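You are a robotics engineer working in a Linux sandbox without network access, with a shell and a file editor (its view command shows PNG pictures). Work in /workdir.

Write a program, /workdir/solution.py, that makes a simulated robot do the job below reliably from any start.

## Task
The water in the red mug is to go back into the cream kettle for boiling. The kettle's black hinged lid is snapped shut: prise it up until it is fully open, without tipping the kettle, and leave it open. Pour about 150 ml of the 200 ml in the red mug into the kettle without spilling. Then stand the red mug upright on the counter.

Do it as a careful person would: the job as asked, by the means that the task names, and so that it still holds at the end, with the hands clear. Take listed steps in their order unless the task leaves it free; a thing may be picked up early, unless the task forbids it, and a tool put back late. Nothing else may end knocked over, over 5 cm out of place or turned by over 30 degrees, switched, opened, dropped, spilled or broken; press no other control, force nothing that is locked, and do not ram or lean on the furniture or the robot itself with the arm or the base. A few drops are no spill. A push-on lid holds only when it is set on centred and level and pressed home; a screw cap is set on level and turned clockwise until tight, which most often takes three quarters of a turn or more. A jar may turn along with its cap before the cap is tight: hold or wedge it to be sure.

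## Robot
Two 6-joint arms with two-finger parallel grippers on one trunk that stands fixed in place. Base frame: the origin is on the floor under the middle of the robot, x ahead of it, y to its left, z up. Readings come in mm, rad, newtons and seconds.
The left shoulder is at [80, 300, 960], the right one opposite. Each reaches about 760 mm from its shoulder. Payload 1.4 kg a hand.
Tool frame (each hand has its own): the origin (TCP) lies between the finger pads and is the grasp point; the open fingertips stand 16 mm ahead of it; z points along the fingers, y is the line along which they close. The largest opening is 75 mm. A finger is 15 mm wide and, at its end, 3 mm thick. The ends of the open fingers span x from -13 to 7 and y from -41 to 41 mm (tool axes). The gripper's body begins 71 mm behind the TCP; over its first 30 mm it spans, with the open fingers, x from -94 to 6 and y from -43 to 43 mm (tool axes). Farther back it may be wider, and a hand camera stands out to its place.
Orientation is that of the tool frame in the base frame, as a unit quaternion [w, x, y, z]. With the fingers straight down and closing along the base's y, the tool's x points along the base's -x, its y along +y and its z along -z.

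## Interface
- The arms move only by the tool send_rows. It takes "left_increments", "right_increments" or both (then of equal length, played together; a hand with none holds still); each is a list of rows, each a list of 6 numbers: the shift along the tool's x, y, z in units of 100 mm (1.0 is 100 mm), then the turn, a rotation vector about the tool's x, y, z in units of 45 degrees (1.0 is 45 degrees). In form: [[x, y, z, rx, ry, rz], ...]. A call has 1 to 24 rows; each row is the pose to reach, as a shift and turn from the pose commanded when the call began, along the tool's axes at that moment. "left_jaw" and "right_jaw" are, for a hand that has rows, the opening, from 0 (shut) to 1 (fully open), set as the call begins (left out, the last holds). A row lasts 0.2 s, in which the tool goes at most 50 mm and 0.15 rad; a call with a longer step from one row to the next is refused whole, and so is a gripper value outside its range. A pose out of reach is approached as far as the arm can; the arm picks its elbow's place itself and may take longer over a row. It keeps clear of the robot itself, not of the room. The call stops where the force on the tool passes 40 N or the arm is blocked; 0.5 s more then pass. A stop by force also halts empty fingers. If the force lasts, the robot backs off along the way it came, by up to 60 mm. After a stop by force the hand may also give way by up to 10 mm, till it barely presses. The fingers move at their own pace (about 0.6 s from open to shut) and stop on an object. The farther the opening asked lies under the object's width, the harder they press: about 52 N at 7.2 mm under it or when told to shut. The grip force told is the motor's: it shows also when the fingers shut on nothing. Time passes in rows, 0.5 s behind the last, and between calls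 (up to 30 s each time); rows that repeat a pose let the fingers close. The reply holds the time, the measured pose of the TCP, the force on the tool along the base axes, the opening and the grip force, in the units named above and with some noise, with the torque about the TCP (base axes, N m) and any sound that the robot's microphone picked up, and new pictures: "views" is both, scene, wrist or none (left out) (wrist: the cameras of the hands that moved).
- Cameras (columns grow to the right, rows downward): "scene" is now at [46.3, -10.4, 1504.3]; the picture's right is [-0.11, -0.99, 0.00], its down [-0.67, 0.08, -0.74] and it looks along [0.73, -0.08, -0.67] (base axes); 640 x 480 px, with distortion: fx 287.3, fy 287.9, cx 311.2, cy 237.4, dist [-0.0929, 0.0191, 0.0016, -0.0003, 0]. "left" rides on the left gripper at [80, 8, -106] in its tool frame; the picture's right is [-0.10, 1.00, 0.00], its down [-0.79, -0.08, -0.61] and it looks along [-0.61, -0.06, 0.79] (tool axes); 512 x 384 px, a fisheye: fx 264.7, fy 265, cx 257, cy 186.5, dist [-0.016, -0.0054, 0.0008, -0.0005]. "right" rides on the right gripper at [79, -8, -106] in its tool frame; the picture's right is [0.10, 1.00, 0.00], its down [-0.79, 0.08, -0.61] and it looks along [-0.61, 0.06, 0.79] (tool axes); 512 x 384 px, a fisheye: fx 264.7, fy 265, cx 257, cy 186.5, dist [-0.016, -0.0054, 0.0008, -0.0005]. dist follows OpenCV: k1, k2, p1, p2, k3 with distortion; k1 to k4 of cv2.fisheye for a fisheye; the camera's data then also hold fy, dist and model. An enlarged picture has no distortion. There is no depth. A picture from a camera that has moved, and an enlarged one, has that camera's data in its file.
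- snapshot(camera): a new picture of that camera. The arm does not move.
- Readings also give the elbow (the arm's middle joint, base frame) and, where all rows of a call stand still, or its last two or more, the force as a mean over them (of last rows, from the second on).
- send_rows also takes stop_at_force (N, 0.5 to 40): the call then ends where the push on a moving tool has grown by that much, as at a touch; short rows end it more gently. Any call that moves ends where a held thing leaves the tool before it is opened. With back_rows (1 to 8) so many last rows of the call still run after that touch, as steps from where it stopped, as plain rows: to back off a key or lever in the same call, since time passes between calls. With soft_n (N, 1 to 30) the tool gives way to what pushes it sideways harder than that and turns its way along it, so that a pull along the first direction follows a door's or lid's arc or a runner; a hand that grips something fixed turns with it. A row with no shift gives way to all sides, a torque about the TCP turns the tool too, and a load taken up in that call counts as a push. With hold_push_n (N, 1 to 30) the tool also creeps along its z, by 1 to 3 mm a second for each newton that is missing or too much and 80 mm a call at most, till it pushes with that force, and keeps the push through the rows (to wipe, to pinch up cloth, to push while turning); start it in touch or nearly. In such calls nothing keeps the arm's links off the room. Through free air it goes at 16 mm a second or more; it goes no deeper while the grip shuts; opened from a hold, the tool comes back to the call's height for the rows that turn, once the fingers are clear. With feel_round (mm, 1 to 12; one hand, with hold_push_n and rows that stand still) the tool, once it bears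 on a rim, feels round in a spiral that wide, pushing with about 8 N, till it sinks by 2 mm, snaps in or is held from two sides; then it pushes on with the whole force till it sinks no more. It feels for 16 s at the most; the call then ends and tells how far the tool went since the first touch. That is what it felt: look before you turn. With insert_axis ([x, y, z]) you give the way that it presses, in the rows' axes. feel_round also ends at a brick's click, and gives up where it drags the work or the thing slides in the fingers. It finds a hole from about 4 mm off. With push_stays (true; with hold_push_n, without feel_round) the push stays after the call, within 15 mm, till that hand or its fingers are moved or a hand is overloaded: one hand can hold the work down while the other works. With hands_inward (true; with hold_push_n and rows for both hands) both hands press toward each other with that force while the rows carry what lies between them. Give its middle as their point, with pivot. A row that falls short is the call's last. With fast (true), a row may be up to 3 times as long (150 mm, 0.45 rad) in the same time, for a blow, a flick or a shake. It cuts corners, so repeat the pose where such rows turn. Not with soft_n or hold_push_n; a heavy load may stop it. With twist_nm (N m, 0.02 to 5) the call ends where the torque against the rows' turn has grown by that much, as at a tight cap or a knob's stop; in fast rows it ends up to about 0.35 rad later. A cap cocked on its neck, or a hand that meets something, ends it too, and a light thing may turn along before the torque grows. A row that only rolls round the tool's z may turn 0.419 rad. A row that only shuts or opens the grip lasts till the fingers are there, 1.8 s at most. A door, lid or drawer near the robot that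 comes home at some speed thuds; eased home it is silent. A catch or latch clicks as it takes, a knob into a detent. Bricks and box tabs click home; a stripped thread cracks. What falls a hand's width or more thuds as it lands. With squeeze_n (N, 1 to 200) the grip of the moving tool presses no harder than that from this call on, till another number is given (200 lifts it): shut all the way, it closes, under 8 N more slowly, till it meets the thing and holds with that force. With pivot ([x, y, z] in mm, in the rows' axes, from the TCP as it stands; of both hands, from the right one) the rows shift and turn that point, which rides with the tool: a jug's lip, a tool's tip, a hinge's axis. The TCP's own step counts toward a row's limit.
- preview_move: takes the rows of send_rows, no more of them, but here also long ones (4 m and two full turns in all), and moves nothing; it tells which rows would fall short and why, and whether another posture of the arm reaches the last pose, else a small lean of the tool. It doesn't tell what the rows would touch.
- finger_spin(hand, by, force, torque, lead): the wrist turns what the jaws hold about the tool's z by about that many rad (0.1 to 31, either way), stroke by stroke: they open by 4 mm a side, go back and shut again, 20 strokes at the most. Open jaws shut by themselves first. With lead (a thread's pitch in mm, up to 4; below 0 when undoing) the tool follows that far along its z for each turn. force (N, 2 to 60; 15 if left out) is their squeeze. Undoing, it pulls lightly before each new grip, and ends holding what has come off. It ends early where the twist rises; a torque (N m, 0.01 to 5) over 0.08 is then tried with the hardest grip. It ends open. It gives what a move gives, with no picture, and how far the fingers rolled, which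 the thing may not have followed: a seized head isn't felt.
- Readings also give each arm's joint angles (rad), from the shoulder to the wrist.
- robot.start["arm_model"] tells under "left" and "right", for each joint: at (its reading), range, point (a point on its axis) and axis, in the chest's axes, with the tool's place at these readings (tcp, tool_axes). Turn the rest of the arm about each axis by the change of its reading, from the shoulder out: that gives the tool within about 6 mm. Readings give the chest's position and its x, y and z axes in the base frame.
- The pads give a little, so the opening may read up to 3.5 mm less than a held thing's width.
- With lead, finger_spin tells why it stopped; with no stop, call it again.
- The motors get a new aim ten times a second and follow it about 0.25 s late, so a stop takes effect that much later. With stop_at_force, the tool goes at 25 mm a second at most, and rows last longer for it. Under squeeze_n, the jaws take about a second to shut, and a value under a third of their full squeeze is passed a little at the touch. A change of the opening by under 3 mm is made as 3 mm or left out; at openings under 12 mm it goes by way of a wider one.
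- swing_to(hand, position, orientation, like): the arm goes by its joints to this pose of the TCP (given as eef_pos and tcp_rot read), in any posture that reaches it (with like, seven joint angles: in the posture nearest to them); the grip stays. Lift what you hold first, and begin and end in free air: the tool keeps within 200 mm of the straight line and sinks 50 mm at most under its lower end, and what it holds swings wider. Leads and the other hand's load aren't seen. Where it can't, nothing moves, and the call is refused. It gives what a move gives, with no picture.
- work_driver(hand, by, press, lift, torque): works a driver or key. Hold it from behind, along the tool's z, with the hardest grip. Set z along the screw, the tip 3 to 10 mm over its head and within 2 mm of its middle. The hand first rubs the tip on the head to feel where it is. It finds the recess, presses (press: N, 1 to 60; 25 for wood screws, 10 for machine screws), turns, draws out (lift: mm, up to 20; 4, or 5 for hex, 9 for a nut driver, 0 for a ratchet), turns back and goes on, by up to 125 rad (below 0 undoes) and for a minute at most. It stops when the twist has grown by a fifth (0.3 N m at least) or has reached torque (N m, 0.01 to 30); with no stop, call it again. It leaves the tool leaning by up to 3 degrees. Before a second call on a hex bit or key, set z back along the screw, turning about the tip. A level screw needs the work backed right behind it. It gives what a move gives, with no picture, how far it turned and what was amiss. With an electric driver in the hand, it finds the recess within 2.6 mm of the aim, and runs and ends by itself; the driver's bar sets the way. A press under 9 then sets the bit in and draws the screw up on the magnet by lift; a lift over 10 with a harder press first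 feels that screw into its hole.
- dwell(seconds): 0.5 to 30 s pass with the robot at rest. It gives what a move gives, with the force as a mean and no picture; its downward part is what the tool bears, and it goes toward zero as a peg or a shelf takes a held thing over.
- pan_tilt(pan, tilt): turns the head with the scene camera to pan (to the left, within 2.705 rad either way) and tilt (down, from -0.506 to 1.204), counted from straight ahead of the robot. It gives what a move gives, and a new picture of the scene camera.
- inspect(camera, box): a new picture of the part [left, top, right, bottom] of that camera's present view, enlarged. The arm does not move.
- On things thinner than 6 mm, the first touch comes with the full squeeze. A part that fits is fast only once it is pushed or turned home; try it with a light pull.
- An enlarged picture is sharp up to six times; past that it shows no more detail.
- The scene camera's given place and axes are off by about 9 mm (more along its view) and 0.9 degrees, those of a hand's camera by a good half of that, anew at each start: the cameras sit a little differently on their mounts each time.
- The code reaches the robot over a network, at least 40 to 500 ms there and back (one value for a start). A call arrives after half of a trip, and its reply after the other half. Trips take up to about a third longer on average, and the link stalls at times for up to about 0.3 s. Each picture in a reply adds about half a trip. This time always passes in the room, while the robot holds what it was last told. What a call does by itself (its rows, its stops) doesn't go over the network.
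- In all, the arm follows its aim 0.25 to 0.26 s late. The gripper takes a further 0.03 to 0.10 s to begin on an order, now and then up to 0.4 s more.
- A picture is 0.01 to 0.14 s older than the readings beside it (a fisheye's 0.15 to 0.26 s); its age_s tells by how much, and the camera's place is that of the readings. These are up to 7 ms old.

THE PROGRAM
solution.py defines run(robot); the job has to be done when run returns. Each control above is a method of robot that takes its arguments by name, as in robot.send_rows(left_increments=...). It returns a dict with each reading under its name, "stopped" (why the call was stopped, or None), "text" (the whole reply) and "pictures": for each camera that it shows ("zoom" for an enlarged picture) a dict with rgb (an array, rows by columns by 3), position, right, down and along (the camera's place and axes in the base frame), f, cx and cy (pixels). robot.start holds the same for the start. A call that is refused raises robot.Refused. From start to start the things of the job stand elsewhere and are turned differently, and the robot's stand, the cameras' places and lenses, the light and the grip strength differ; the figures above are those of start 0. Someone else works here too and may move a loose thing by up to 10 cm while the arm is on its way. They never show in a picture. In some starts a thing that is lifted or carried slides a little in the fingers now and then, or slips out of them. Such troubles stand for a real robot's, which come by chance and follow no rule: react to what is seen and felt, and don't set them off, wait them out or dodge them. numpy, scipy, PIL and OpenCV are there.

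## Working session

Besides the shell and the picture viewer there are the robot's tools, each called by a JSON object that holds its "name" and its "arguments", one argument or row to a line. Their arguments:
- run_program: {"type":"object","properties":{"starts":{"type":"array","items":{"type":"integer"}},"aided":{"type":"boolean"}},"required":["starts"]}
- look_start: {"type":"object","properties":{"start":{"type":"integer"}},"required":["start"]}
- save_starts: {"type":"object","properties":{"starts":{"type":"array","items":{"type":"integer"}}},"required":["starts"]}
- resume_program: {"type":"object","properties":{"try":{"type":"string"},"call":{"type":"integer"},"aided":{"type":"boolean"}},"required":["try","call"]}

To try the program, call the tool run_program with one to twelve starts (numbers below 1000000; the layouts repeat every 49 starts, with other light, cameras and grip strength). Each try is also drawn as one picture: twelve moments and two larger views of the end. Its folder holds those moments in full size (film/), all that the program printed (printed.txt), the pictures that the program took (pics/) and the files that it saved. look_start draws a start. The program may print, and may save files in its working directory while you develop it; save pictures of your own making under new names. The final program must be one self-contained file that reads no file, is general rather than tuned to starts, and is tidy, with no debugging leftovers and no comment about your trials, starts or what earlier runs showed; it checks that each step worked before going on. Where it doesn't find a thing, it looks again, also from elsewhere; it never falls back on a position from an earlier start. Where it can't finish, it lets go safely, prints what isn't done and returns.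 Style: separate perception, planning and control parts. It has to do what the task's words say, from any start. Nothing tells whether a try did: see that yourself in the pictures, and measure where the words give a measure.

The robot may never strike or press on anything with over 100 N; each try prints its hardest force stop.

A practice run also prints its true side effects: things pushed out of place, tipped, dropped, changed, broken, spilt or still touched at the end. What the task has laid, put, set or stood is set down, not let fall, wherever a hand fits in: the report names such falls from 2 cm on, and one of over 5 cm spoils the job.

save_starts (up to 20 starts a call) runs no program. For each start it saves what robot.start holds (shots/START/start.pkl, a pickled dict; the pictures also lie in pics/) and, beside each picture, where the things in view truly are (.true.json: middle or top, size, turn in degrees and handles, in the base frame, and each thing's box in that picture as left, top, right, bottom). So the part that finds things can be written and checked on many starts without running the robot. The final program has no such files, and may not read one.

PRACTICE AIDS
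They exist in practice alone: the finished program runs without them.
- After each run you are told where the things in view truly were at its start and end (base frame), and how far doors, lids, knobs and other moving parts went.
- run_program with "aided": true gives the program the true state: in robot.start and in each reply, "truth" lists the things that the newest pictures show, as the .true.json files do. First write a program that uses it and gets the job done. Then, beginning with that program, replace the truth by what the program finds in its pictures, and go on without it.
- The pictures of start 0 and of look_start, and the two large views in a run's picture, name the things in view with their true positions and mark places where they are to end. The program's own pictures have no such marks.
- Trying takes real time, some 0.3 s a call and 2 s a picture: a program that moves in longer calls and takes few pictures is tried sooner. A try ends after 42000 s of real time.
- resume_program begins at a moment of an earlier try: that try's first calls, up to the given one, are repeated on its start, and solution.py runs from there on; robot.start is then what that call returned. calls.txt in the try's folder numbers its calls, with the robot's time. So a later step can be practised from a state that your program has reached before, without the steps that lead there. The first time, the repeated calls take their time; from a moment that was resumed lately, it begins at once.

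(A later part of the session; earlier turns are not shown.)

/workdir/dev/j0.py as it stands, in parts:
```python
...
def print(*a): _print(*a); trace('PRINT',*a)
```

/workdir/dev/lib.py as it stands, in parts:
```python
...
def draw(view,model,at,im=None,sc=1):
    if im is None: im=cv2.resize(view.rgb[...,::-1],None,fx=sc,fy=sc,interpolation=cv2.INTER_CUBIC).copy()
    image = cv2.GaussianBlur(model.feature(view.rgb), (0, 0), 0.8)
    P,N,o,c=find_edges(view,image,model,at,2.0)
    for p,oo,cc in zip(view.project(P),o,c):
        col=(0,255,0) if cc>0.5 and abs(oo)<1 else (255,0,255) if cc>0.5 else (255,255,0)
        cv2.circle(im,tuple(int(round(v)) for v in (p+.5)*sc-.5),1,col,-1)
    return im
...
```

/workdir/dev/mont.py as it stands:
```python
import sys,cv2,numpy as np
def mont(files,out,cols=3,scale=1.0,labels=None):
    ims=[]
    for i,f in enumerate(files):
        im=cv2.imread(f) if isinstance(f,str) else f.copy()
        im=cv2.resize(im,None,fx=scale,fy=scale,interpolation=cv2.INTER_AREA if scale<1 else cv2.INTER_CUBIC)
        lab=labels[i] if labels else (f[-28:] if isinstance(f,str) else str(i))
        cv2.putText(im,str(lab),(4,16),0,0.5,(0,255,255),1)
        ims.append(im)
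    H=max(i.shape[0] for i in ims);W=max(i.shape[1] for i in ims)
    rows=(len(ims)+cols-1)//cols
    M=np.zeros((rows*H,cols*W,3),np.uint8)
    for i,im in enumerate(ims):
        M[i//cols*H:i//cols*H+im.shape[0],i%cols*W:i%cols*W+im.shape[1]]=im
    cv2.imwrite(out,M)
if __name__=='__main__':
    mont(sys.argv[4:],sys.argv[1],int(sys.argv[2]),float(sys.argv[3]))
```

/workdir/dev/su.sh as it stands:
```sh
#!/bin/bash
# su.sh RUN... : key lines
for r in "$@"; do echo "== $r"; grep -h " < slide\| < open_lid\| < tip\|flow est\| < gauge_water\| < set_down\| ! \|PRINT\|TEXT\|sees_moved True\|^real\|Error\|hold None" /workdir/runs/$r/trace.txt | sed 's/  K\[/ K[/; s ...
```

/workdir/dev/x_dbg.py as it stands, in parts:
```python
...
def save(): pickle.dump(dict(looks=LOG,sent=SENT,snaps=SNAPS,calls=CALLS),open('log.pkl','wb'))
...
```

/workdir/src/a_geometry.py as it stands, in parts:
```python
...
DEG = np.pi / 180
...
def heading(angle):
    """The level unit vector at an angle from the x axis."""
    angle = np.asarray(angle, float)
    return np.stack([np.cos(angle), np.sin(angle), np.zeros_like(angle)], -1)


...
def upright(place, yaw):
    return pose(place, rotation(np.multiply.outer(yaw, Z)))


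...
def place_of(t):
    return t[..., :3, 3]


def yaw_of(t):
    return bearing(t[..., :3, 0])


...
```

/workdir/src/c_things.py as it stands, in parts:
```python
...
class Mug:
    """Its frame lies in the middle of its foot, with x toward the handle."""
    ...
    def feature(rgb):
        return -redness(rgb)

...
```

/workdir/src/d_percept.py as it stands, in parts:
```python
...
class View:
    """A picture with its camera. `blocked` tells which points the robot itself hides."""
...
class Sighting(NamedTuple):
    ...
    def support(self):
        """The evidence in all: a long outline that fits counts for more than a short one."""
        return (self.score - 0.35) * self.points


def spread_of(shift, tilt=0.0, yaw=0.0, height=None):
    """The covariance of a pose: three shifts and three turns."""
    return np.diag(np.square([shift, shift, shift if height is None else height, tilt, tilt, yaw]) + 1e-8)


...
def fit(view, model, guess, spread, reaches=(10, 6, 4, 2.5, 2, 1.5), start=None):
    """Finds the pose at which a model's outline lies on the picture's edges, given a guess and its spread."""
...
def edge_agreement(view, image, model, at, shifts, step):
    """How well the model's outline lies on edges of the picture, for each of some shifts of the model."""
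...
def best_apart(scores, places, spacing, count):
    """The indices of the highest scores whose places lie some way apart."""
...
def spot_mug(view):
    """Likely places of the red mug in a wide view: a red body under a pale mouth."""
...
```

```bash
cd /workdir; cat dev/x_dbg.py | sed -n 1,110p | cut -c1-220
```

```text
import pickle,builtins,base64,traceback,time as _time
np.set_printoptions(precision=1,suppress=True,linewidth=220)
_LOG=open('trace.txt','w'); LOG=[]; TRUTH={}; LAST={}; CALLS=[]; SENT=[]; SNAPS={}; JOB=[]; BASE=[0]
def trace(*a): builtins.print(*a,file=_LOG,flush=True)
def delta(a,b,pt=(0,0,0)): return np.r_[carry(a,np.array(pt,float))-carry(b,np.array(pt,float)),rotation_vector(a@inverse(b))/DEG]
def ncall(): return BASE[0]+len(CALLS)
def _take(rep):
    if 'clock' in rep and 'left_width' in rep: LAST.update(rep)
    for t in rep.get('truth',[])[::-1]:
        if t['name']=='mug' and t['centre'][0]>600 and t['yaw'] in (38,136) and t['tilt']==0 and t['centre'][0]%5==0: continue
        TRUTH[t['name']]=t
    extra=[l for l in rep.get('text','').split('\n') if not l.startswith(('left_','right_','clock','chest','head','left joints','right joints','stops so far')) and 'picture' not in l and 'stops so far' not in l]
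    if extra and 'left_width' in rep: trace('   TEXT',rep.get('clock'),[e[:220] for e in extra])
    return rep
class Spy:
    def __init__(s,r): s._r=r; s.start=_take(r.start); s.Refused=r.Refused
    def __getattr__(s,n):
        f=getattr(s._r,n)
        def g(**k):
            t=_time.time(); r=f(**k); CALLS.append((n,r.get('clock'),_time.time()-t,len(r.get('pictures') or ()))); return _take(r)
        return g
def trueK(): t=TRUTH['kettle']; return upright(np.r_[t['centre'][:2],900.]-28.5*heading(t['yaw']*DEG),t['yaw']*DEG)
def trueM(): a=TRUTH['mug']['yaw']*DEG; return upright(np.r_[TRUTH['mug']['centre'][:2],900.]-19*heading(a),a)
def _keep(tag,view,**k): LOG.append(dict(tag=tag,rgb=view.rgb,view={k:v for k,v in view.__dict__.items() if k not in('rgb','blocked')},truth=dict(TRUTH),clock=LAST.get('clock'),**k))
_search=search
def search(view,model,guess,spread,span):
    r=_search(view,model,guess,spread,span)
    trace('   look',type(model).__name__,round(r.score,2),'span',round(span),'off',delta(r.pose,guess,model.MIDDLE))
    LOG.append(dict(rgb=view.rgb,view={k:v for k,v in view.__dict__.items() if k not in('rgb','blocked')},model=type(model).__name__,lid=getattr(model,'lid',0),guess=guess,found=r.pose,score=r.score,truth=dict(TRUTH),clo
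    return r
def _plain(v): return ('__nt__',type(v).__name__,[_plain(x) for x in v]) if hasattr(v,'_fields') else ('__po__',v.side,v.__dict__) if isinstance(v,Posture) else v
def _mkpo(v): p=Posture(v[1]); p.__dict__.update(v[2]); return p
def _unplain(v): return _mkpo(v) if isinstance(v,tuple) and len(v)==3 and isinstance(v[0],str) and v[0]=='__po__' else globals()[v[1]](*[_unplain(x) for x in v[2]]) if isinstance(v,tuple) and len(v)==3 and isinstance(v[0
def snap(job):
    return deepcopy(dict(job={k:_plain(v) for k,v in job.__dict__.items() if k not in('arms','postures','head')},
        arms={s:dict({k:_plain(v) for k,v in a.__dict__.items() if k not in('robot','posture')},_posture=a.posture.__dict__) for s,a in job.arms.items()}))
def restore(job,b64):
    S=pickle.loads(base64.b64decode(b64)); BASE[0]=S['call']
    for k,v in S['job'].items(): setattr(job,k,_unplain(v))
    for s,d in S['arms'].items():
        job.arms[s].posture.__dict__.update(d.pop('_posture'))
        for k,v in d.items():
            if k not in('q','read','width'): setattr(job.arms[s],k,_unplain(v))
    return job
_init=Job.__init__
def _ji(s,r): _init(s,r); JOB[:]=[s]
Job.__init__=_ji
_send=Arm.send
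def send(s,*a,**k):
    try: r=_send(s,*a,**k)
    finally:
        if JOB: SNAPS[ncall()]=snap(JOB[0])
    SENT.append(dict(side=s.side,q=s.q,cmd=s.command,aim=s.aim,F=r[s.side+'_force'],M=r[s.side+'_moment'],load=(s.weight,s.load_middle),raw=r[s.side+'_joint angles'],state=s.posture.state,call=ncall(),clock=r['clock'],wi
Arm.send=send
def save(): pickle.dump(dict(looks=LOG,sent=SENT,snaps=SNAPS,calls=CALLS),open('log.pkl','wb'))
def _truth():
    out=''
    if 'kettle' in TRUTH and 'kettle lid' in TRUTH: k=TRUTH['kettle']; out+=f" K{place_of(trueK())[:2].round()} y{k['yaw']} t{k['tilt']} lid {TRUTH['kettle lid']['now']}"
    if 'mug' in TRUTH: m=TRUTH['mug']; out+=f" M{m['centre']} y{m['yaw']} t{m['tilt']}"
    return out
def _now(): return f"{LAST.get('clock',0):.0f}s #{ncall()}"
def _wrap(cls,name,show=None):
    f=getattr(cls,name)
    def g(self,*a,**k):
        trace(f"{_now()} > {name}",*[x for x in a if isinstance(x,(str,float))])
        try: r=f(self,*a,**k)
        except Exception as e: trace(f"{_now()} ! {name} {e!r}",_truth()); raise
        trace(f"{_now()} < {name}",show(self,r,*a) if show else '',_truth()); return r
    setattr(cls,name,g)
_p=lambda T: f'{place_of(T)[:2].round()} {yaw_of(T)/DEG:.0f}'
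def guarded(f):
    def run(robot):
        t=_time.time()
        try: f(Spy(robot))
        except Exception: trace(traceback.format_exc()); raise
        finally: trace('real',round(_time.time()-t),'calls',len(CALLS),'in calls',round(sum(c[2] for c in CALLS))); save()
    return run
```

```bash
cd /workdir; W=170 dev/su.sh 035_start110 035_start125 035_start138 035_start102 035_start104 035_start122 035_start127 | grep -v "^real\|PRINT Done"; echo; sed -n 1,400p runs/035_start123/trace.txt | grep -v "sight\|standing\|held" | sed 's/\.0,/,/g; s/\.0\]/]/g' | cut -c1-170 | sed -n 1,75p
```

```text
== 035_start110
56s #29 < open_lid left askew -25 face 1 steep 66 K[493.  75.] y54.0 t0 lid 82.0 M[409, -200, 947] y93.0 t0
92s #48 < slide right goal [ 399. -220.] 123 open 26 pitch 60 left [ 0.2 -3.4 -0.2 -0.8  0.  -0.5] K[493.  75.] y54.0 t0 lid 81.9 M[401, -210, 948] y122.0 t1
   flow est tilt 73.6 lag [ 0.2 -1.7 -7.   1.2  0.7 -0.5] K[493.  75.] y54.0 t0 lid 81.9 M[458, 12, 1141] y175.0 t72
163s #87 < tip left [30. 90. 10.  0.] 38.0->74.7 K[493.  75.] y54.0 t0 lid 81.9 M[460, 3, 1160] y175.0 t40
181s #97 < gauge_water 59.4 True K[493.  75.] y54.0 t0 lid 81.9 M[315, 122, 1021] y101.0 t3
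199s #107 < set_down -4.7 [ 6.4 -7.5 -4.7 -3.4 -2.8  0.2] K[493.  75.] y54.0 t0 lid 81.9 M[472, -220, 948] y120.0 t1
== 035_start125
55s #33 < open_lid right askew -30 face 1 steep 55 K[551.  64.] y101.0 t0 lid 82.0 M[425, -213, 947] y-88.0 t0
90s #51 < slide right goal [ 413. -195.] -129 open 26 pitch 60 left [ 2.2 -2.7 -1.  -0.6 -0.3 -0.4] K[551.  64.] y101.0 t0 lid 82.0 M[412, -223, 948] y-129.0 t2
   flow est tilt 74.5 lag [-0.5 -1.1  1.2  0.3 -0.1 -0. ] K[551.  64.] y101.0 t0 lid 82.0 M[554, -10, 1151] y-155.0 t75
163s #93 < tip right [20. 75. 10.  0.] 38.0->74.7 K[551.  64.] y101.0 t0 lid 82.0 M[562, -12, 1162] y-159.0 t43
174s #98 < gauge_water 44.1 True K[551.  64.] y101.0 t0 lid 82.0 M[305, 32, 1019] y-109.0 t2
186s #104 < set_down -0.5 [ 3.7  1.3 -0.5  0.7 -1.6  0.5] K[551.  64.] y101.0 t0 lid 82.0 M[453, -218, 948] y-129.0 t0
== 035_start138
44s #24 < slide left goal [549. 289.] 82 open 50 pitch 15 left [ 2.   3.2 -2.4  0.9 -0.1  0.7] K[546. 291.] y82.0 t0 lid -0.0 M[431, 51, 947] y85.0 t0
111s #54 < open_lid left askew -25 face 1 steep 66 K[549. 295.] y83.0 t0 lid 82.0 M[431, 51, 947] y85.0 t0
158s #76 < slide left goal [441.  43.] 115 open 26 pitch 60 left [-2.8 -0.7 -0.1 -0.1  0.5  0.1] K[549. 295.] y83.0 t0 lid 82.0 M[426, 42, 948] y112.0 t1
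   flow est tilt 74.2 lag [ 0.1 -0.7 -4.   0.2  1.   0.5] K[549. 295.] y83.0 t0 lid 82.0 M[512, 236, 1170] y166.0 t77
250s #119 < tip left [350. 105.  10.  12.] 38.0->74.1 K[549. 295.] y83.0 t0 lid 82.0 M[504, 225, 1184] y174.0 t45
263s #124 < gauge_water 46.8 True K[549. 295.] y83.0 t0 lid 82.0 M[315, 140, 1023] y99.0 t4
277s #130 < set_down -2.3 [-0.4 -1.6 -2.3 -0.4 -0.7 -0.2] K[549. 295.] y83.0 t0 lid 82.0 M[466, 37, 948] y113.0 t1
322s #152 < slide left goal [549. 289.] 102 open 50 pitch 15 left [ 1.6  7.   4.1  0.7 -0.9  1.4] K[546. 285.] y100.0 t0 lid 81.9 M[466, 37, 947] y113.0 t0
== 035_start102
54s #30 < open_lid left askew 20 face -1 steep 66 K[540. 279.] y-77.0 t0 lid 82.0 M[448, 37, 947] y62.0 t0
94s #50 < slide left goal [436.  28.] 123 open 26 pitch 45 left [ 0.9  5.1 -1.   1.4 -0.2  0.5] K[540. 279.] y-77.0 t0 lid 82.0 M[419, 50, 948] y124.0 t1
   flow est tilt 73.7 lag [-0.1 -0.2  1.2 -0.3 -0.3 -0. ] K[540. 279.] y-77.0 t0 lid 82.0 M[500, 339, 1165] y-167.0 t75
170s #92 < tip left [  0. -90.  10.  12.] 38.0->74.1 K[540. 279.] y-77.0 t0 lid 82.0 M[502, 346, 1179] y-167.0 t43
189s #102 < gauge_water 49.8 False K[540. 279.] y-77.0 t0 lid 82.0 M[303, 41, 1020] y81.0 t3
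202s #109 < set_down -0.5 [ 1.7 -0.9 -0.5 -0.9 -0.8  0.2] K[540. 279.] y-77.0 t0 lid 82.0 M[464, 46, 948] y123.0 t1
== 035_start104
53s #24 < open_lid left askew 20 face -1 steep 66 K[499. 209.] y-87.0 t0 lid 82.0 M[507, -141, 947] y-66.0 t0
104s #46 < slide right goal [489. -76.] -175 open 26 pitch 33 left [-1.  -5.6  2.  -1.5  0.1 -0.3] K[499. 209.] y-87.0 t0 lid 82.0 M[475, -93, 949] y-169.0 t4
153s #71 < slide right goal [483. -82.] 171 open 26 pitch 60 left [ 1.8 -0.9  0.1 -0.4 -0.7 -0.3] K[499. 209.] y-87.0 t0 lid 82.0 M[479, -95, 948] y170.0 t1
   flow est tilt 74.2 lag [-2.   0.3 -4.1 -0.1  1.1 -0.5] K[499. 209.] y-87.0 t0 lid 82.0 M[491, 285, 1167] y161.0 t74
248s #117 < tip left [ 350. -120.   10.   12.] 38.0->74.5 K[499. 209.] y-87.0 t0 lid 82.0 M[491, 297, 1182] y147.0 t42
260s #122 < gauge_water 50.4 True K[499. 209.] y-87.0 t0 lid 82.0 M[337, 129, 1026] y96.0 t2
277s #129 < set_down -3.9 [ 2.1 -1.9 -3.9 -1.2 -1.3  0.3] K[499. 209.] y-87.0 t0 lid 82.0 M[486, -99, 947] y170.0 t0
== 035_start122
46s #21 < slide left goal [504. 236.] -96 open 50 pitch 15 left [ 1.4 -1.3  3.  -0.3 -0.3 -1. ] K[514. 242.] y-100.0 t0 lid -0.0 M[446, -32, 947] y-105.0 t0
104s #47 < open_lid left askew 25 face -1 steep 66 K[512. 239.] y-99.0 t0 lid 82.0 M[446, -32, 947] y-105.0 t0
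155s #72 < slide right goal [437. -25.] 175 open 48 pitch 31 left [-0.9 -4.  -1.7 -1.1  0.2 -0.4] K[512. 239.] y-99.0 t0 lid 82.0 M[425, -30, 948] y174.0 t0
   flow est tilt 74.8 lag [-1.2 -0.9  0.5 -0.4 -0.1  0.4] K[512. 239.] y-99.0 t0 lid 82.0 M[495, 305, 1173] y176.0 t76
247s #120 < tip left [  10. -120.   10.   12.] 38.0->75.1 K[512. 239.] y-99.0 t0 lid 82.0 M[494, 322, 1183] y160.0 t45
260s #125 < gauge_water 40.5 True K[512. 239.] y-99.0 t0 lid 82.0 M[319, 128, 1021] y113.0 t6
280s #135 < set_down -0.6 [ 8.6 -9.7 -0.6 -3.9 -4.6  0.7] K[512. 239.] y-99.0 t0 lid 82.0 M[468, -36, 949] y178.0 t3
333s #160 < slide left goal [559. 236.] -176 open 50 pitch 15 left [-3.2 -1.  -3.1 -1.   1.8 -0.1] K[550. 251.] y-167.0 t0 lid 81.8 M[468, -39, 947] y178.0 t0
== 035_start127
40s #24 < slide right goal [530. 124.] -98 open 50 pitch 45 left [ 7.6 -5.  -0.4 -1.3 -1.6 -1. ] K[528. 107.] y-101.0 t0 lid -0.0 M[385, -111, 947] y-87.0 t0
95s #51 < open_lid left askew 30 face -1 steep 66 K[528. 104.] y-101.0 t0 lid 82.0 M[385, -111, 947] y-87.0 t0
142s #74 < slide right goal [439. -93.] 163 open 26 pitch 33 left [-1.   0.2  2.1  0.   0.4  0.3] K[528. 104.] y-101.0 t0 lid 82.0 M[426, -71, 948] y157.0 t1
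   flow est tilt 74.4 lag [ 0.2  0.  -2.  -0.3  0.6 -0.4] K[528. 104.] y-101.0 t0 lid 82.0 M[511, 172, 1169] y176.0 t75
218s #116 < tip left [  10. -105.   10.   12.] 38.0->74.7 K[528. 104.] y-101.0 t0 lid 82.0 M[509, 184, 1183] y169.0 t43
234s #125 < gauge_water 45.0 True K[528. 104.] y-101.0 t0 lid 82.0 M[312, 79, 1028] y83.0 t2
250s #133 < set_down -1.0 [ 4.1 -3.6 -1.  -1.7 -1.6  0.5] K[528. 104.] y-101.0 t0 lid 82.0 M[434, -76, 947] y156.0 t0
293s #157 < slide right goal [555. 124.] -148 open 50 pitch 45 left [-2.3 -2.2  2.   0.4  0.6  0.2] K[529. 125.] y-148.0 t0 lid 81.9 M[434, -76, 947] y156.0 t0

7s #4 > survey
8s #7 < survey K[616. 163.] -101 lid 0 M[ 537. -180.] 82 water 199  K[608. 172.] y-101.0 t0 lid -0.0 M[528, -149, 947] y82.0 t0
8s #7 > slide kettle
8s #7 > take kettle
18s #8 > sees_moved
18s #9 < sees_moved False  K[608. 172.] y-101.0 t0 lid -0.0 M[528, -149, 947] y82.0 t0
   look Kettle 0.66 span 60 off [ 2.2 10.2 -8.1  1.2  3.3 -1. ]
   look Kettle 0.66 span 16 off [ 1.6 -3.5  0.7  0.2  0.   0.1]
32s #18 < take right width 22.5  K[608. 171.] y-100.0 t0 lid -0.0 M[528, -149, 947] y82.0 t0
38s #22 < slide right goal [591. 163.] -81 open 50 pitch 15 left [ 1.7 -3.1  0.2 -0.4 -0.3 -0.7]  K[594. 165.] y-83.0 t0 lid -0.0 M[528, -149, 947] y82.0 t0
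48s #26 > survey
49s #29 < survey K[601. 157.] -83 lid 0 M[ 537. -180.] 82 water 199  K[594. 165.] y-83.0 t0 lid -0.0 M[528, -149, 947] y82.0 t0
49s #29 > open_lid
55s #30 > sees_moved
55s #31 < sees_moved False  K[594. 165.] y-83.0 t0 lid -0.0 M[528, -149, 947] y82.0 t0
   look Kettle 0.67 span 60 off [ 0.8  1.9 -8.3 -3.4  3.4  2.7]
   look Kettle 0.62 span 22 off [-3.6  0.5  2.7  0.3 -0.5  0.3]
   look Kettle 0.67 span 12 off [-0.   0.2  1.2  0.   0.1  0.3]
   lid_angle 12.0 [ 2.  5. 15. 14.  8.] 0.64  K[595. 163.] y-84.0 t0 lid 12.0 M[528, -149, 947] y82.0 t0
82s #44 > sees_moved
82s #45 < sees_moved False  K[595. 163.] y-84.0 t0 lid 12.1 M[528, -149, 947] y82.0 t0
87s #47 < open_lid left askew 30 face -1 steep 66  K[595. 163.] y-84.0 t0 lid 82.0 M[528, -149, 947] y82.0 t0
94s #49 > survey
   lid_angle 82.0 [106.  78.  58.  62.] 0.74  K[595. 163.] y-84.0 t0 lid 82.0 M[528, -149, 947] y82.0 t0
94s #52 < survey K[606. 155.] -83 lid 82 M[ 537. -180.] 82 water 199  K[595. 163.] y-84.0 t0 lid 82.0 M[528, -149, 947] y82.0 t0
94s #52 > slide mug
94s #52 > take mug
101s #53 > sees_moved
101s #54 < sees_moved False  K[595. 163.] y-84.0 t0 lid 82.0 M[528, -149, 947] y82.0 t0
   look Mug 0.82 span 55 off [-11.8   6.   -0.9  -0.8  -0.8   1.6]
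   look Mug 0.82 span 15 off [ 1.3 -1.8 -0.2  0.3  0.7 -1.5]
114s #62 < take right width 7.4  K[595. 163.] y-84.0 t0 lid 82.0 M[531, -150, 948] y79.0 t0
123s #67 < slide right goal [ 537. -180.] 132 open 26 pitch 45 left [-2.3  1.7  0.7  0.8  0.5  0.6]  K[595. 163.] y-84.0 t0 lid 82.0 M[514, -156, 948] y128.0 t1
131s #71 > survey
   lid_angle 82.0 [106.  77.  56.  61.] 0.74  K[595. 163.] y-84.0 t0 lid 82.0 M[515, -156, 947] y128.0 t0
132s #74 < survey K[606. 155.] -83 lid 82 M[ 535. -183.] 129 water 199  K[595. 163.] y-84.0 t0 lid 82.0 M[515, -156, 947] y128.0 t0
132s #74 > pour_mug
132s #74 > take mug
141s #75 > sees_moved
141s #76 < sees_moved False  K[595. 163.] y-84.0 t0 lid 82.0 M[515, -156, 947] y128.0 t0
   look Mug 0.96 span 54 off [-0.7 -1.1 -3.8  4.3  2.8  0. ]
   look Mug 0.91 span 16 off [-4.7  5.3 -1.  -0.2 -0.4 -0.3]
   look Mug 0.92 span 12 off [ 1.5  2.2  1.1 -0.5 -0.3 -0.5]
   look Mug 0.83 span 12 off [-2.4  3.2 -0.5 -0.4 -0.3  0.4]
165s #96 < take left width 13.0  K[595. 163.] y-84.0 t0 lid 82.0 M[517, -157, 948] y128.0 t0
   look Mug 0.79 span 12 off [ 0.8 -5.1  0.1 -0.6 -0.2 -0.1]
   hold [ 1.7 -1.6  0.7 -0.6  7.7  1. ] w 13.0 tilt 7.5 lag [ 1.1 -1.4  4.  -0.7 -0.4  0.2] true 10
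172s #100 > sees_moved
172s #101 < sees_moved True  K[595. 163.] y-84.0 t0 lid 82.0 M[514, -154, 1015] y127.0 t10
172s #101 ! pour_mug Trouble('the kettle has been moved')  K[595. 163.] y-84.0 t0 lid 82.0 M[514, -154, 1015] y127.0 t10
PRINT Trouble: the kettle has been moved.
   lid_angle 82.0 [36. 13. -3. -4.] 0.58  K[595. 163.] y-84.0 t0 lid 82.0 M[514, -154, 1015] y127.0 t10
173s #103 > stand_mug
   hold [ 2.  -1.7  0.7 -0.7  7.7  0.9] w 13.0 tilt 2.1 lag [ 1.5 -1.3  4.9 -0.6 -0.6 -0.2] true 5
179s #105 > set_down
188s #110 < set_down 0.8 [ 1.1 -0.5  0.8 -0.2 -0.4 -0.3]  K[595. 163.] y-84.0 t0 lid 82.0 M[543, -158, 949] y128.0 t2
188s #110 < stand_mug   K[595. 163.] y-84.0 t0 lid 82.0 M[543, -158, 949] y128.0 t2
198s #114 > survey
   lid_angle 82.0 [106.  76.  58.  62.] 0.74  K[595. 163.] y-84.0 t0 lid 82.0 M[542, -157, 947] y128.0 t0
199s #117 < survey K[606. 155.] -83 lid 82 M[ 563. -184.] 128 water 199  K[595. 163.] y-84.0 t0 lid 82.0 M[542, -157, 947] y128.0 t0
199s #117 > slide mug
199s #117 > take mug
206s #118 > sees_moved
206s #119 < sees_moved False  K[595. 163.] y-84.0 t0 lid 82.0 M[542, -157, 947] y128.0 t0
   look Mug 0.73 span 43 off [ 1.2  1.   1.5 -1.2 -2.3 -1. ]
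   look Mug 0.79 span 16 off [ 2.  -2.9  0.5  0.6  1.6 -0.1]
   look Mug 0.76 span 12 off [-0.2  0.5 -0.4  0.1  0.2  0. ]
221s #129 < take right width 6.7  K[595. 163.] y-84.0 t0 lid 82.0 M[549, -158, 948] y122.0 t2
226s #133 < slide right goal [ 553. -144.] 138 open 26 pitch 45 left [-0.1 -1.7  0.9 -0.4 -0.1 -0.1]  K[595. 163.] y-84.0 t0 lid 82.0 M[538, -126, 948] y132.0 t2
234s #137 > survey
   lid_angle 82.0 [107.  78.  57.  62.] 0.74  K[595. 163.] y-84.0 t0 lid 82.0 M[539, -127, 947] y132.0 t0
236s #140 < survey K[606. 155.] -83 lid 82 M[ 560. -153.] -19 water 199  K[595. 163.] y-84.0 t0 lid 82.0 M[539, -127, 947] y132.0 t0
236s #140 > slide mug
236s #140 > take mug
243s #141 > sees_moved
```

```bash
cd /workdir; grep -v "standing\|held\|> " runs/035_start123/trace.txt | sed 's/\.0,/,/g; s/\.0\]/]/g; s/K\[595. 163.\] y-84.0 t0 lid 82.0//' | cut -c1-130 | sed -n '58,200p' | grep -v "lid_angle\|sees_moved False\|hold \[" | head -80; ls runs/035_start123/pics | sed -n 1,400p | grep -v json | tr '\n' ' ' | cut -c1-900; sed -n 99,103p runs/035_start123/calls.txt | cut -c1-200
```

```text
   look Mug 0.96 span 60 off [-1.7 22.6 29.4  0.2 -4.4  0. ]
   look Mug 0.86 span 16 off [-1.5 -8.  -8.5  1.5 -0.2  1.8]
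   look Mug 0.87 span 12 off [ 0.2 -4.2  1.1  0.8 -0.3 -0.4]
   look Mug 0.83 span 12 off [-3.3 -3.1 -1.4  0.5 -0.5 -0.1]
316s #185 < take right width 13.0   M[548, -111, 949] y-116.0 t2
327s #188 < slide right goal [ 566. -110.] 154 open 48 pitch 31 left [ 0.6 -0.7 -0.5 -0.4  0.3  0.6]   M[554, -92, 948] y154.0 t1
337s #195 < survey K[606. 155.] -83 lid 82 M[ 580. -112.] 155 water 199   M[554, -91, 947] y155.0 t0
   look Mug 0.92 span 51 off [12.   1.9 -4.1  2.7  4.5 -1.2]
   look Mug 0.82 span 16 off [-8.5  4.6 -4.  -0.5 -0.7  0.8]
   look Mug 0.83 span 12 off [-2.9 -0.9  2.3 -0.2 -0.6 -0.1]
   look Mug 0.8 span 12 off [-3.   3.8 -1.2 -0.3 -0.8  0.6]
   look Mug 0.79 span 12 off [-2.2 -0.2  1.2 -0.3 -0.8  0. ]
369s #216 < take left width 13.0   M[558, -94, 949] y154.0 t2
   look Mug 0.84 span 12 off [ 3.5 -2.8  0.8 -0.4 -0.9 -0.1]
376s #221 < sees_moved True   M[553, -92, 1015] y154.0 t13
376s #221 ! pour_mug Trouble('the kettle has been moved')   M[553, -92, 1015] y154.0 t13
PRINT Trouble: the kettle has been moved.
391s #230 < set_down -3.8 [ 2.5 -1.6 -3.8 -1.  -1.1  0.4]   M[563, -97, 948] y155.0 t0
391s #230 < stand_mug    M[563, -97, 948] y155.0 t0
402s #237 < survey K[606. 155.] -83 lid 82 M[ 589. -117.] 155 water 199   M[563, -97, 947] y155.0 t0
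   look Mug 0.92 span 48 off [ 8.7 -3.1 -3.3  2.2  4.  -0.8]
   look Mug 0.82 span 16 off [-8.7  4.9 -3.3 -0.5 -0.9  0.5]
   look Mug 0.85 span 12 off [-3.3 -0.7  2.5 -0.6 -0.9  0. ]
   look Mug 0.8 span 12 off [-3.2  4.2 -0.6 -0.4 -0.6  0.6]
431s #256 < take left width 13.0   M[568, -99, 949] y154.0 t2
   look Mug 0.84 span 12 off [ 3.8 -2.3  1.4 -0.6 -1.   0.1]
437s #261 < sees_moved True   M[564, -96, 1015] y154.0 t11
437s #261 ! pour_mug Trouble('the kettle has been moved')   M[564, -96, 1015] y154.0 t11
PRINT Trouble: the kettle has been moved.
452s #270 < set_down -4.2 [ 1.8 -2.  -4.2 -0.9 -1.3  0.4]   M[574, -100, 948] y155.0 t0
452s #270 < stand_mug    M[574, -100, 948] y155.0 t0
463s #277 < survey K[606. 155.] -83 lid 82 M[ 600. -120.] 155 water 199   M[574, -100, 947] y155.0 t0
   look Mug 0.65 span 53 off [-2.1 -4.2 -3.6 -1.3 -2.8 -0.2]
   look Mug 0.76 span 17 off [-1.2 -1.4  2.6  0.2 -3.7 -0.3]
   look Mug 0.77 span 12 off [-0.7  2.   0.1  0.  -0.2  0.2]
489s #293 < take right width 7.4   M[578, -96, 949] y150.0 t2
494s #297 < slide right goal [580. -80.] 155 open 26 pitch 33 left [ 0.4 -5.6  0.6 -1.   0.  -0.8]   M[562, -68, 948] y149.0 t1
504s #304 < survey K[606. 155.] -83 lid 82 M[587. -91.] 149 water 199   M[562, -68, 947] y148.0 t0
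   look Mug 0.81 span 48 off [ 2.2 -5.2 -4.5  0.6  0.6 -0.7]
   look Mug 0.86 span 16 off [-7.6  6.4  1.6 -0.8 -0.9  0.7]
   look Mug 0.9 span 12 off [-1.5 -1.   1.1 -0.3 -0.7  0.1]
   look Mug 0.83 span 12 off [-1.9  3.2  0.4 -0.7 -0.9  0.1]
535s #325 < take left width 13.0   M[563, -70, 948] y148.0 t1
   look Mug 0.83 span 12 off [ 2.7 -3.1  0.5 -0.5 -0.3  0.3]
542s #330 < sees_moved True   M[561, -69, 1010] y148.0 t8
542s #330 ! pour_mug Trouble('the kettle has been moved')   M[561, -69, 1010] y148.0 t8
PRINT Trouble: the kettle has been moved.
557s #339 < set_down -0.2 [ 0.3 -1.4 -0.2 -0.8 -0.7  0.4]   M[566, -71, 948] y149.0 t1
557s #339 < stand_mug    M[566, -71, 948] y149.0 t1
568s #346 < survey K[606. 155.] -83 lid 82 M[591. -92.] 150 water 199   M[566, -70, 947] y149.0 t0
   look Mug 0.89 span 48 off [ 3.8 -1.9 -4.3  1.   2.1  0.8]
   look Mug 0.89 span 16 off [-5.3  5.2  1.1 -0.2 -0.7 -0.7]
   look Mug 0.93 span 12 off [-0.4 -0.1  0.3  0.  -0.4  0.4]
   look Mug 0.83 span 12 off [-3.   1.9  0.9 -0.5 -0.7 -0.1]
601s #369 < take left width 13.0   M[567, -72, 948] y148.0 t1
   look Mug 0.83 span 12 off [ 2.7 -3.7  0.4 -0.3 -0.5 -0.3]
608s #374 < sees_moved True   M[566, -69, 1008] y148.0 t9
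608s #374 ! pour_mug Trouble('the kettle has been moved')   M[566, -69, 1008] y148.0 t9
PRINT Trouble: the kettle has been moved.
625s #385 < set_down -1.0 [ 2.4 -3.  -1.  -1.6 -1.4  0.4]   M[573, -74, 948] y150.0 t0
625s #385 < stand_mug    M[573, -74, 948] y150.0 t0
636s #392 < survey K[606. 155.] -83 lid 82 M[598. -96.] 150 water 199   M[573, -74, 947] y150.0 t0
   look Mug 0.93 span 48 off [ 7.  -4.4 -6.6  3.   4.8 -1. ]
   look Mug 0.83 span 16 off [-7.7  5.3 -1.7 -0.5 -0.7  0.6]
   look Mug 0.85 span 12 off [-2.2 -0.7  1.9 -0.2 -0.8  0.1]
   look Mug 0.8 span 12 off [-2.9  3.4 -0.6 -0.4 -0.6  0.6]
669s #414 < take left width 13.0   M[576, -76, 949] y149.0 t1
   look Mug 0.83 span 12 off [ 3.3 -2.8  1.3 -0.6 -0.8 -0.1]
675s #419 < sees_moved True   M[573, -76, 1017] y149.0 t10
675s #419 ! pour_mug Trouble('the kettle has been moved')   M[573, -76, 1017] y149.0 t10
PRINT Trouble: the kettle has been moved.
689s #427 < set_down -2.1 [ 0.4 -0.7 -2.1 -0.3 -0.8  0.3]   M[579, -77, 949] y150.0 t1
689s #427 < stand_mug    M[579, -77, 949] y150.0 t1
701s #434 < survey K[606. 155.] -83 lid 82 M[605. -98.] 151 water 199   M[579, -76, 947] y150.0 t0
   look Mug 0.86 span 48 off [ 3.8 -3.8 -2.1  0.3  0.8  0.6]
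   look Mug 0.88 span 16 off [-5.9  7.5  2.2 -0.7 -1.2 -0.6]
   look Mug 0.89 span 12 off [-0.3  0.1  0.8 -0.2 -0.4  0.4]
   look Mug 0.8 span 12 off [-3.5  0.7  0.5 -0.6 -0.9  0.1]
735s #457 < take left width 13.0   M[580, -77, 948] y149.0 t1
   look Mug 0.81 span 12 off [ 2.1 -3.3  0.2 -0.2 -0.4 -0.3]
000_left.png 000_right.png 000_scene.png 006_scene.png 007_zoom.png 008_zoom.png 011_zoom.png 012_right.png 016_right.png 034_scene.png 035_zoom.png 036_zoom.png 039_zoom.png 040_left.png 044_left.png 047_left.png 056_left.png 057_zoom.png 064_scene.png 065_zoom.png 066_zoom.png 069_zoom.png 070_right.png 074_right.png 091_scene.png 092_zoom.png 093_zoom.png 096_zoom.png 097_left.png 100_left.png 107_left.png 110_left.png 120_left.png 123_left.png 124_zoom.png 125_scene.png 126_zoom.png 128_left.png 140_scene.png 141_zoom.png 142_zoom.png 144_zoom.png 145_right.png 149_right.png 151_right.png 166_scene.png 167_zoom.png 168_zoom.png 170_zoom.png 171_right.png 175_right.png 177_right.png 197_scene.png 198_zoom.png 199_zoom.png 201_zoom.png 202_right.png 205_right.png 208_right.png 210_right.png 226_scene.png 227_zoom.png 228_zoom.png 230_zoom.png 231_left.png 234_left.png 237_left.png 241_
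99 170.9 s send_rows
100 171.8 s send_rows
101 171.9 s inspect
102 173.1 s pan_tilt
103 173.3 s inspect
```

```bash
cd /workdir; grep -v "standing\|held\|> " runs/035_start123/trace.txt | sed 's/\.0,/,/g; s/\.0\]/]/g; s/K\[595. 163.\] y-84.0 t0 lid 82.0//' | cut -c1-130 | awk '/^236s/{f=1} /^316s/{f=0} f' | head -30; grep -n "standing Mug" runs/035_start123/trace.txt | head -8; python3 - <<'E'
from PIL import Image
d='/workdir/runs/035_start123/pics/'
ims=[Image.open(d+n).convert('RGB').resize((640,480)) for n in ('124_zoom.png','125_scene.png','168_zoom.png','171_right.png')]
o=Image.new('RGB',(1280,960))
for i,m in enumerate(ims): o.paste(m,(i%2*640,i//2*480))
o.save('/workdir/out/v1.png')
E
```

```text
236s #140 < survey K[606. 155.] -83 lid 82 M[ 560. -153.] -19 water 199   M[539, -127, 947] y132.0 t0
243s #142 < sees_moved False   M[539, -127, 947] y132.0 t0
   look Mug 0.63 span 43 off [ 3.4  1.1 -1.3 -0.2  0.2  0.2]
   look Mug 0.8 span 16 off [-0.8 -0.7 -5.4  6.3  7.6 -2.5]
   look Mug 0.57 span 12 off [-1.1  0.2  0.1  0.6 -0.7  1.1]
262s #155 < take right width 8.3   M[545, -135, 948] y141.0 t2
276s #161 < slide right goal [ 560. -113.] 81 open 26 pitch 33 left [-1.  -2.4  7.5 -0.1 -0.5 -0.2]   M[549, -116, 948] y-115.0 t3
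   lid_angle 82.0 [104.  76.  57.  62.] 0.73   M[547, -114, 947] y-116.0 t0
288s #168 < survey K[606. 155.] -83 lid 82 M[ 566. -110.] -116 water 199   M[547, -114, 947] y-116.0 t0
296s #170 < sees_moved False   M[547, -114, 947] y-116.0 t0
   look Mug 0.96 span 60 off [-1.7 22.6 29.4  0.2 -4.4  0. ]
   look Mug 0.86 span 16 off [-1.5 -8.  -8.5  1.5 -0.2  1.8]
   look Mug 0.87 span 12 off [ 0.2 -4.2  1.1  0.8 -0.3 -0.4]
   look Mug 0.83 span 12 off [-3.3 -3.1 -1.4  0.5 -0.5 -0.1]
4:   standing Mug 0 0.92 83
17:   standing Mug 0 0.92 83
33:   standing Mug 0 0.92 83
47:   standing Mug 0 0.79 59
78:   standing Mug 0 0.81 62
93:   standing Mug 0 0.75 45
108:   standing Mug 0 0.9 80
124:   standing Mug 0 0.84 70
```

View /workdir/out/v1.png

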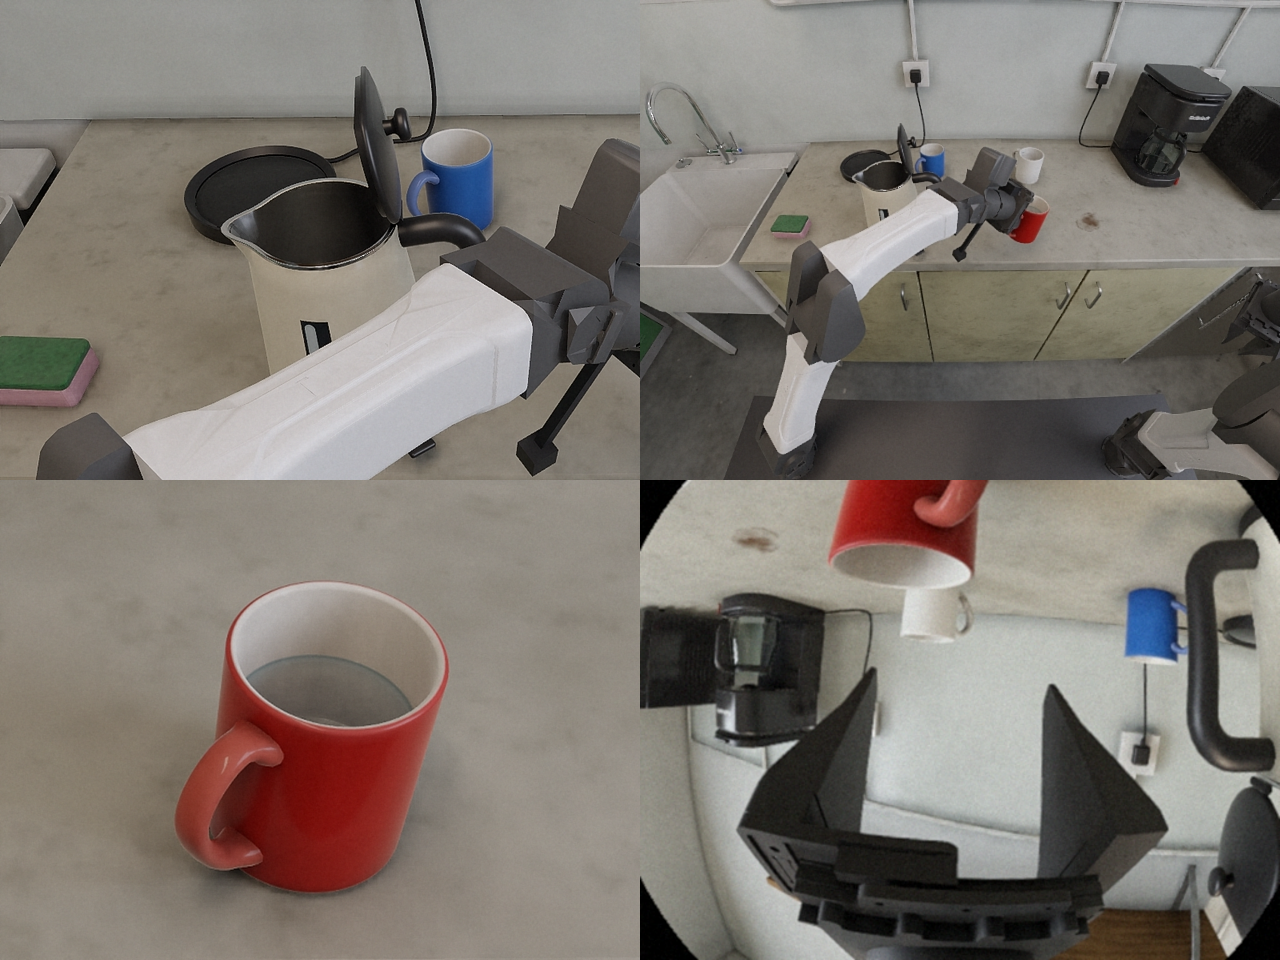

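```bash
cd /workdir; cat dev/lib.py | cut -c1-200 | head -40; cat runs/035_start123/pics/168_zoom.json | cut -c1-500; ls runs/035_start123/pics | grep "^16[6-8]"; ls -d runs/* | wc -l; du -sh runs; df -h /workdir | tail -1
```

```text
import glob,pickle,time,json,sys,os
for _f in sorted(glob.glob('/workdir/src/[a-z]_*.py')): exec(compile(open(_f).read(),_f,'exec'))
from mont import mont
np.set_printoptions(precision=2,suppress=True,linewidth=200)
def truth_poses(T):
    T={t['name']:t for t in T[::-1]}
    K=upright(np.r_[T['kettle lid']['centre'][:2],900.],T['kettle']['yaw']*DEG)
    a=T['mug']['yaw']*DEG
    return K,upright(np.r_[T['mug']['centre'][:2],900.]-19*heading(a),a)
def draw(view,model,at,im=None,sc=1):
    if im is None: im=cv2.resize(view.rgb[...,::-1],None,fx=sc,fy=sc,interpolation=cv2.INTER_CUBIC).copy()
    image = cv2.GaussianBlur(model.feature(view.rgb), (0, 0), 0.8)
    P,N,o,c=find_edges(view,image,model,at,2.0)
    for p,oo,cc in zip(view.project(P),o,c):
        col=(0,255,0) if cc>0.5 and abs(oo)<1 else (255,0,255) if cc>0.5 else (255,255,0)
        cv2.circle(im,tuple(int(round(v)) for v in (p+.5)*sc-.5),1,col,-1)
    return im
def delta(a,b,pt=(0,0,0)): return np.r_[carry(a,np.array(pt,float))-carry(b,np.array(pt,float)),rotation_vector(a@inverse(b))/DEG]
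{"position": [40.6, 0.2, 1494.3], "right": [0.0019, -1.0, 0.0], "down": [-0.7512, -0.0015, -0.6601], "along": [0.6601, 0.0013, -0.7512], "f": 2000.4, "cx": -86.1, "cy": 316.5, "age_s": 0.042}
166_scene.json
166_scene.png
167_zoom.json
167_zoom.png
168_zoom.json
168_zoom.png
95
2.2G	runs
/dev/vda        252G  3.8G   78G   5% /
```

```bash
cd /workdir; cat > dev/a2.py <<'E'
from lib import *
def load(p):
    d=json.load(open(p[:-4]+'.json')); d['rgb']=cv2.imread(p)[...,::-1].copy(); return View(d)
d='runs/035_start123/pics/'
w=load(d+'166_scene.png'); v=load(d+'168_zoom.png'); place=spot_mug(w)[0]; print(place)
model=Mug(); image=model.feature(v.rgb); spread=spread_of(15,1*DEG,0.15,9)
across=np.arange(-12,13,4.); shifts=np.stack(np.meshgrid(across,across,[0.]),-1).reshape(-1,3); yaws=np.arange(0,360,10)*DEG
sc=np.array([edge_agreement(v,image,model,upright(place,y),shifts,4.) for y in yaws]); print(sc.max(1).round())
ims=[]
for k in best_apart(sc.max(1),heading(yaws),0.3,4)+[13]:
    g=upright(place+shifts[sc[k].argmax()],yaws[k]); f=fit(v,model,g,spread); print(k*10,shifts[sc[k].argmax()],'->',round(yaw_of(f.pose)/DEG),place_of(f.pose),round(f.score,2),f.points,round(f.support())); ims.append(draw(v,model,f.pose))
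o=np.zeros((960,1280,3),np.uint8)
for i,m in enumerate([ims[0],ims[1],ims[-1],cv2.cvtColor(np.uint8(np.clip(-image*350,0,255)),cv2.COLOR_GRAY2BGR)]): o[i//2*480:i//2*480+480,i%2*640:i%2*640+640]=cv2.resize(m,(640,480))
cv2.imwrite('out/v1.png',o)
E
dev/r a2
```

```text
[ 556. -150.  900.]
[48. 47. 40. 38. 37. 38. 39. 40. 41. 41. 42. 44. 33. 60. 65. 46. 37. 39. 45. 47. 33. 37. 36. 39. 39. 40. 39. 38. 38. 35. 37. 41. 47. 49. 49. 49.]
140 [-4.  0.  0.] -> 137 [ 560.26 -153.56  887.67] 0.67 138 45
340 [-4.  0.  0.] -> -19 [ 560.16 -153.52  887.83] 0.75 113 45
0 [-4.  0.  0.] -> 1 [ 560.   -153.47  888.02] 0.75 109 44
190 [-4.  0.  0.] -> -169 [ 560.25 -153.68  887.62] 0.62 139 37
130 [-8.  0.  0.] -> 132 [ 560.55 -153.67  887.33] 0.8 137 61
```

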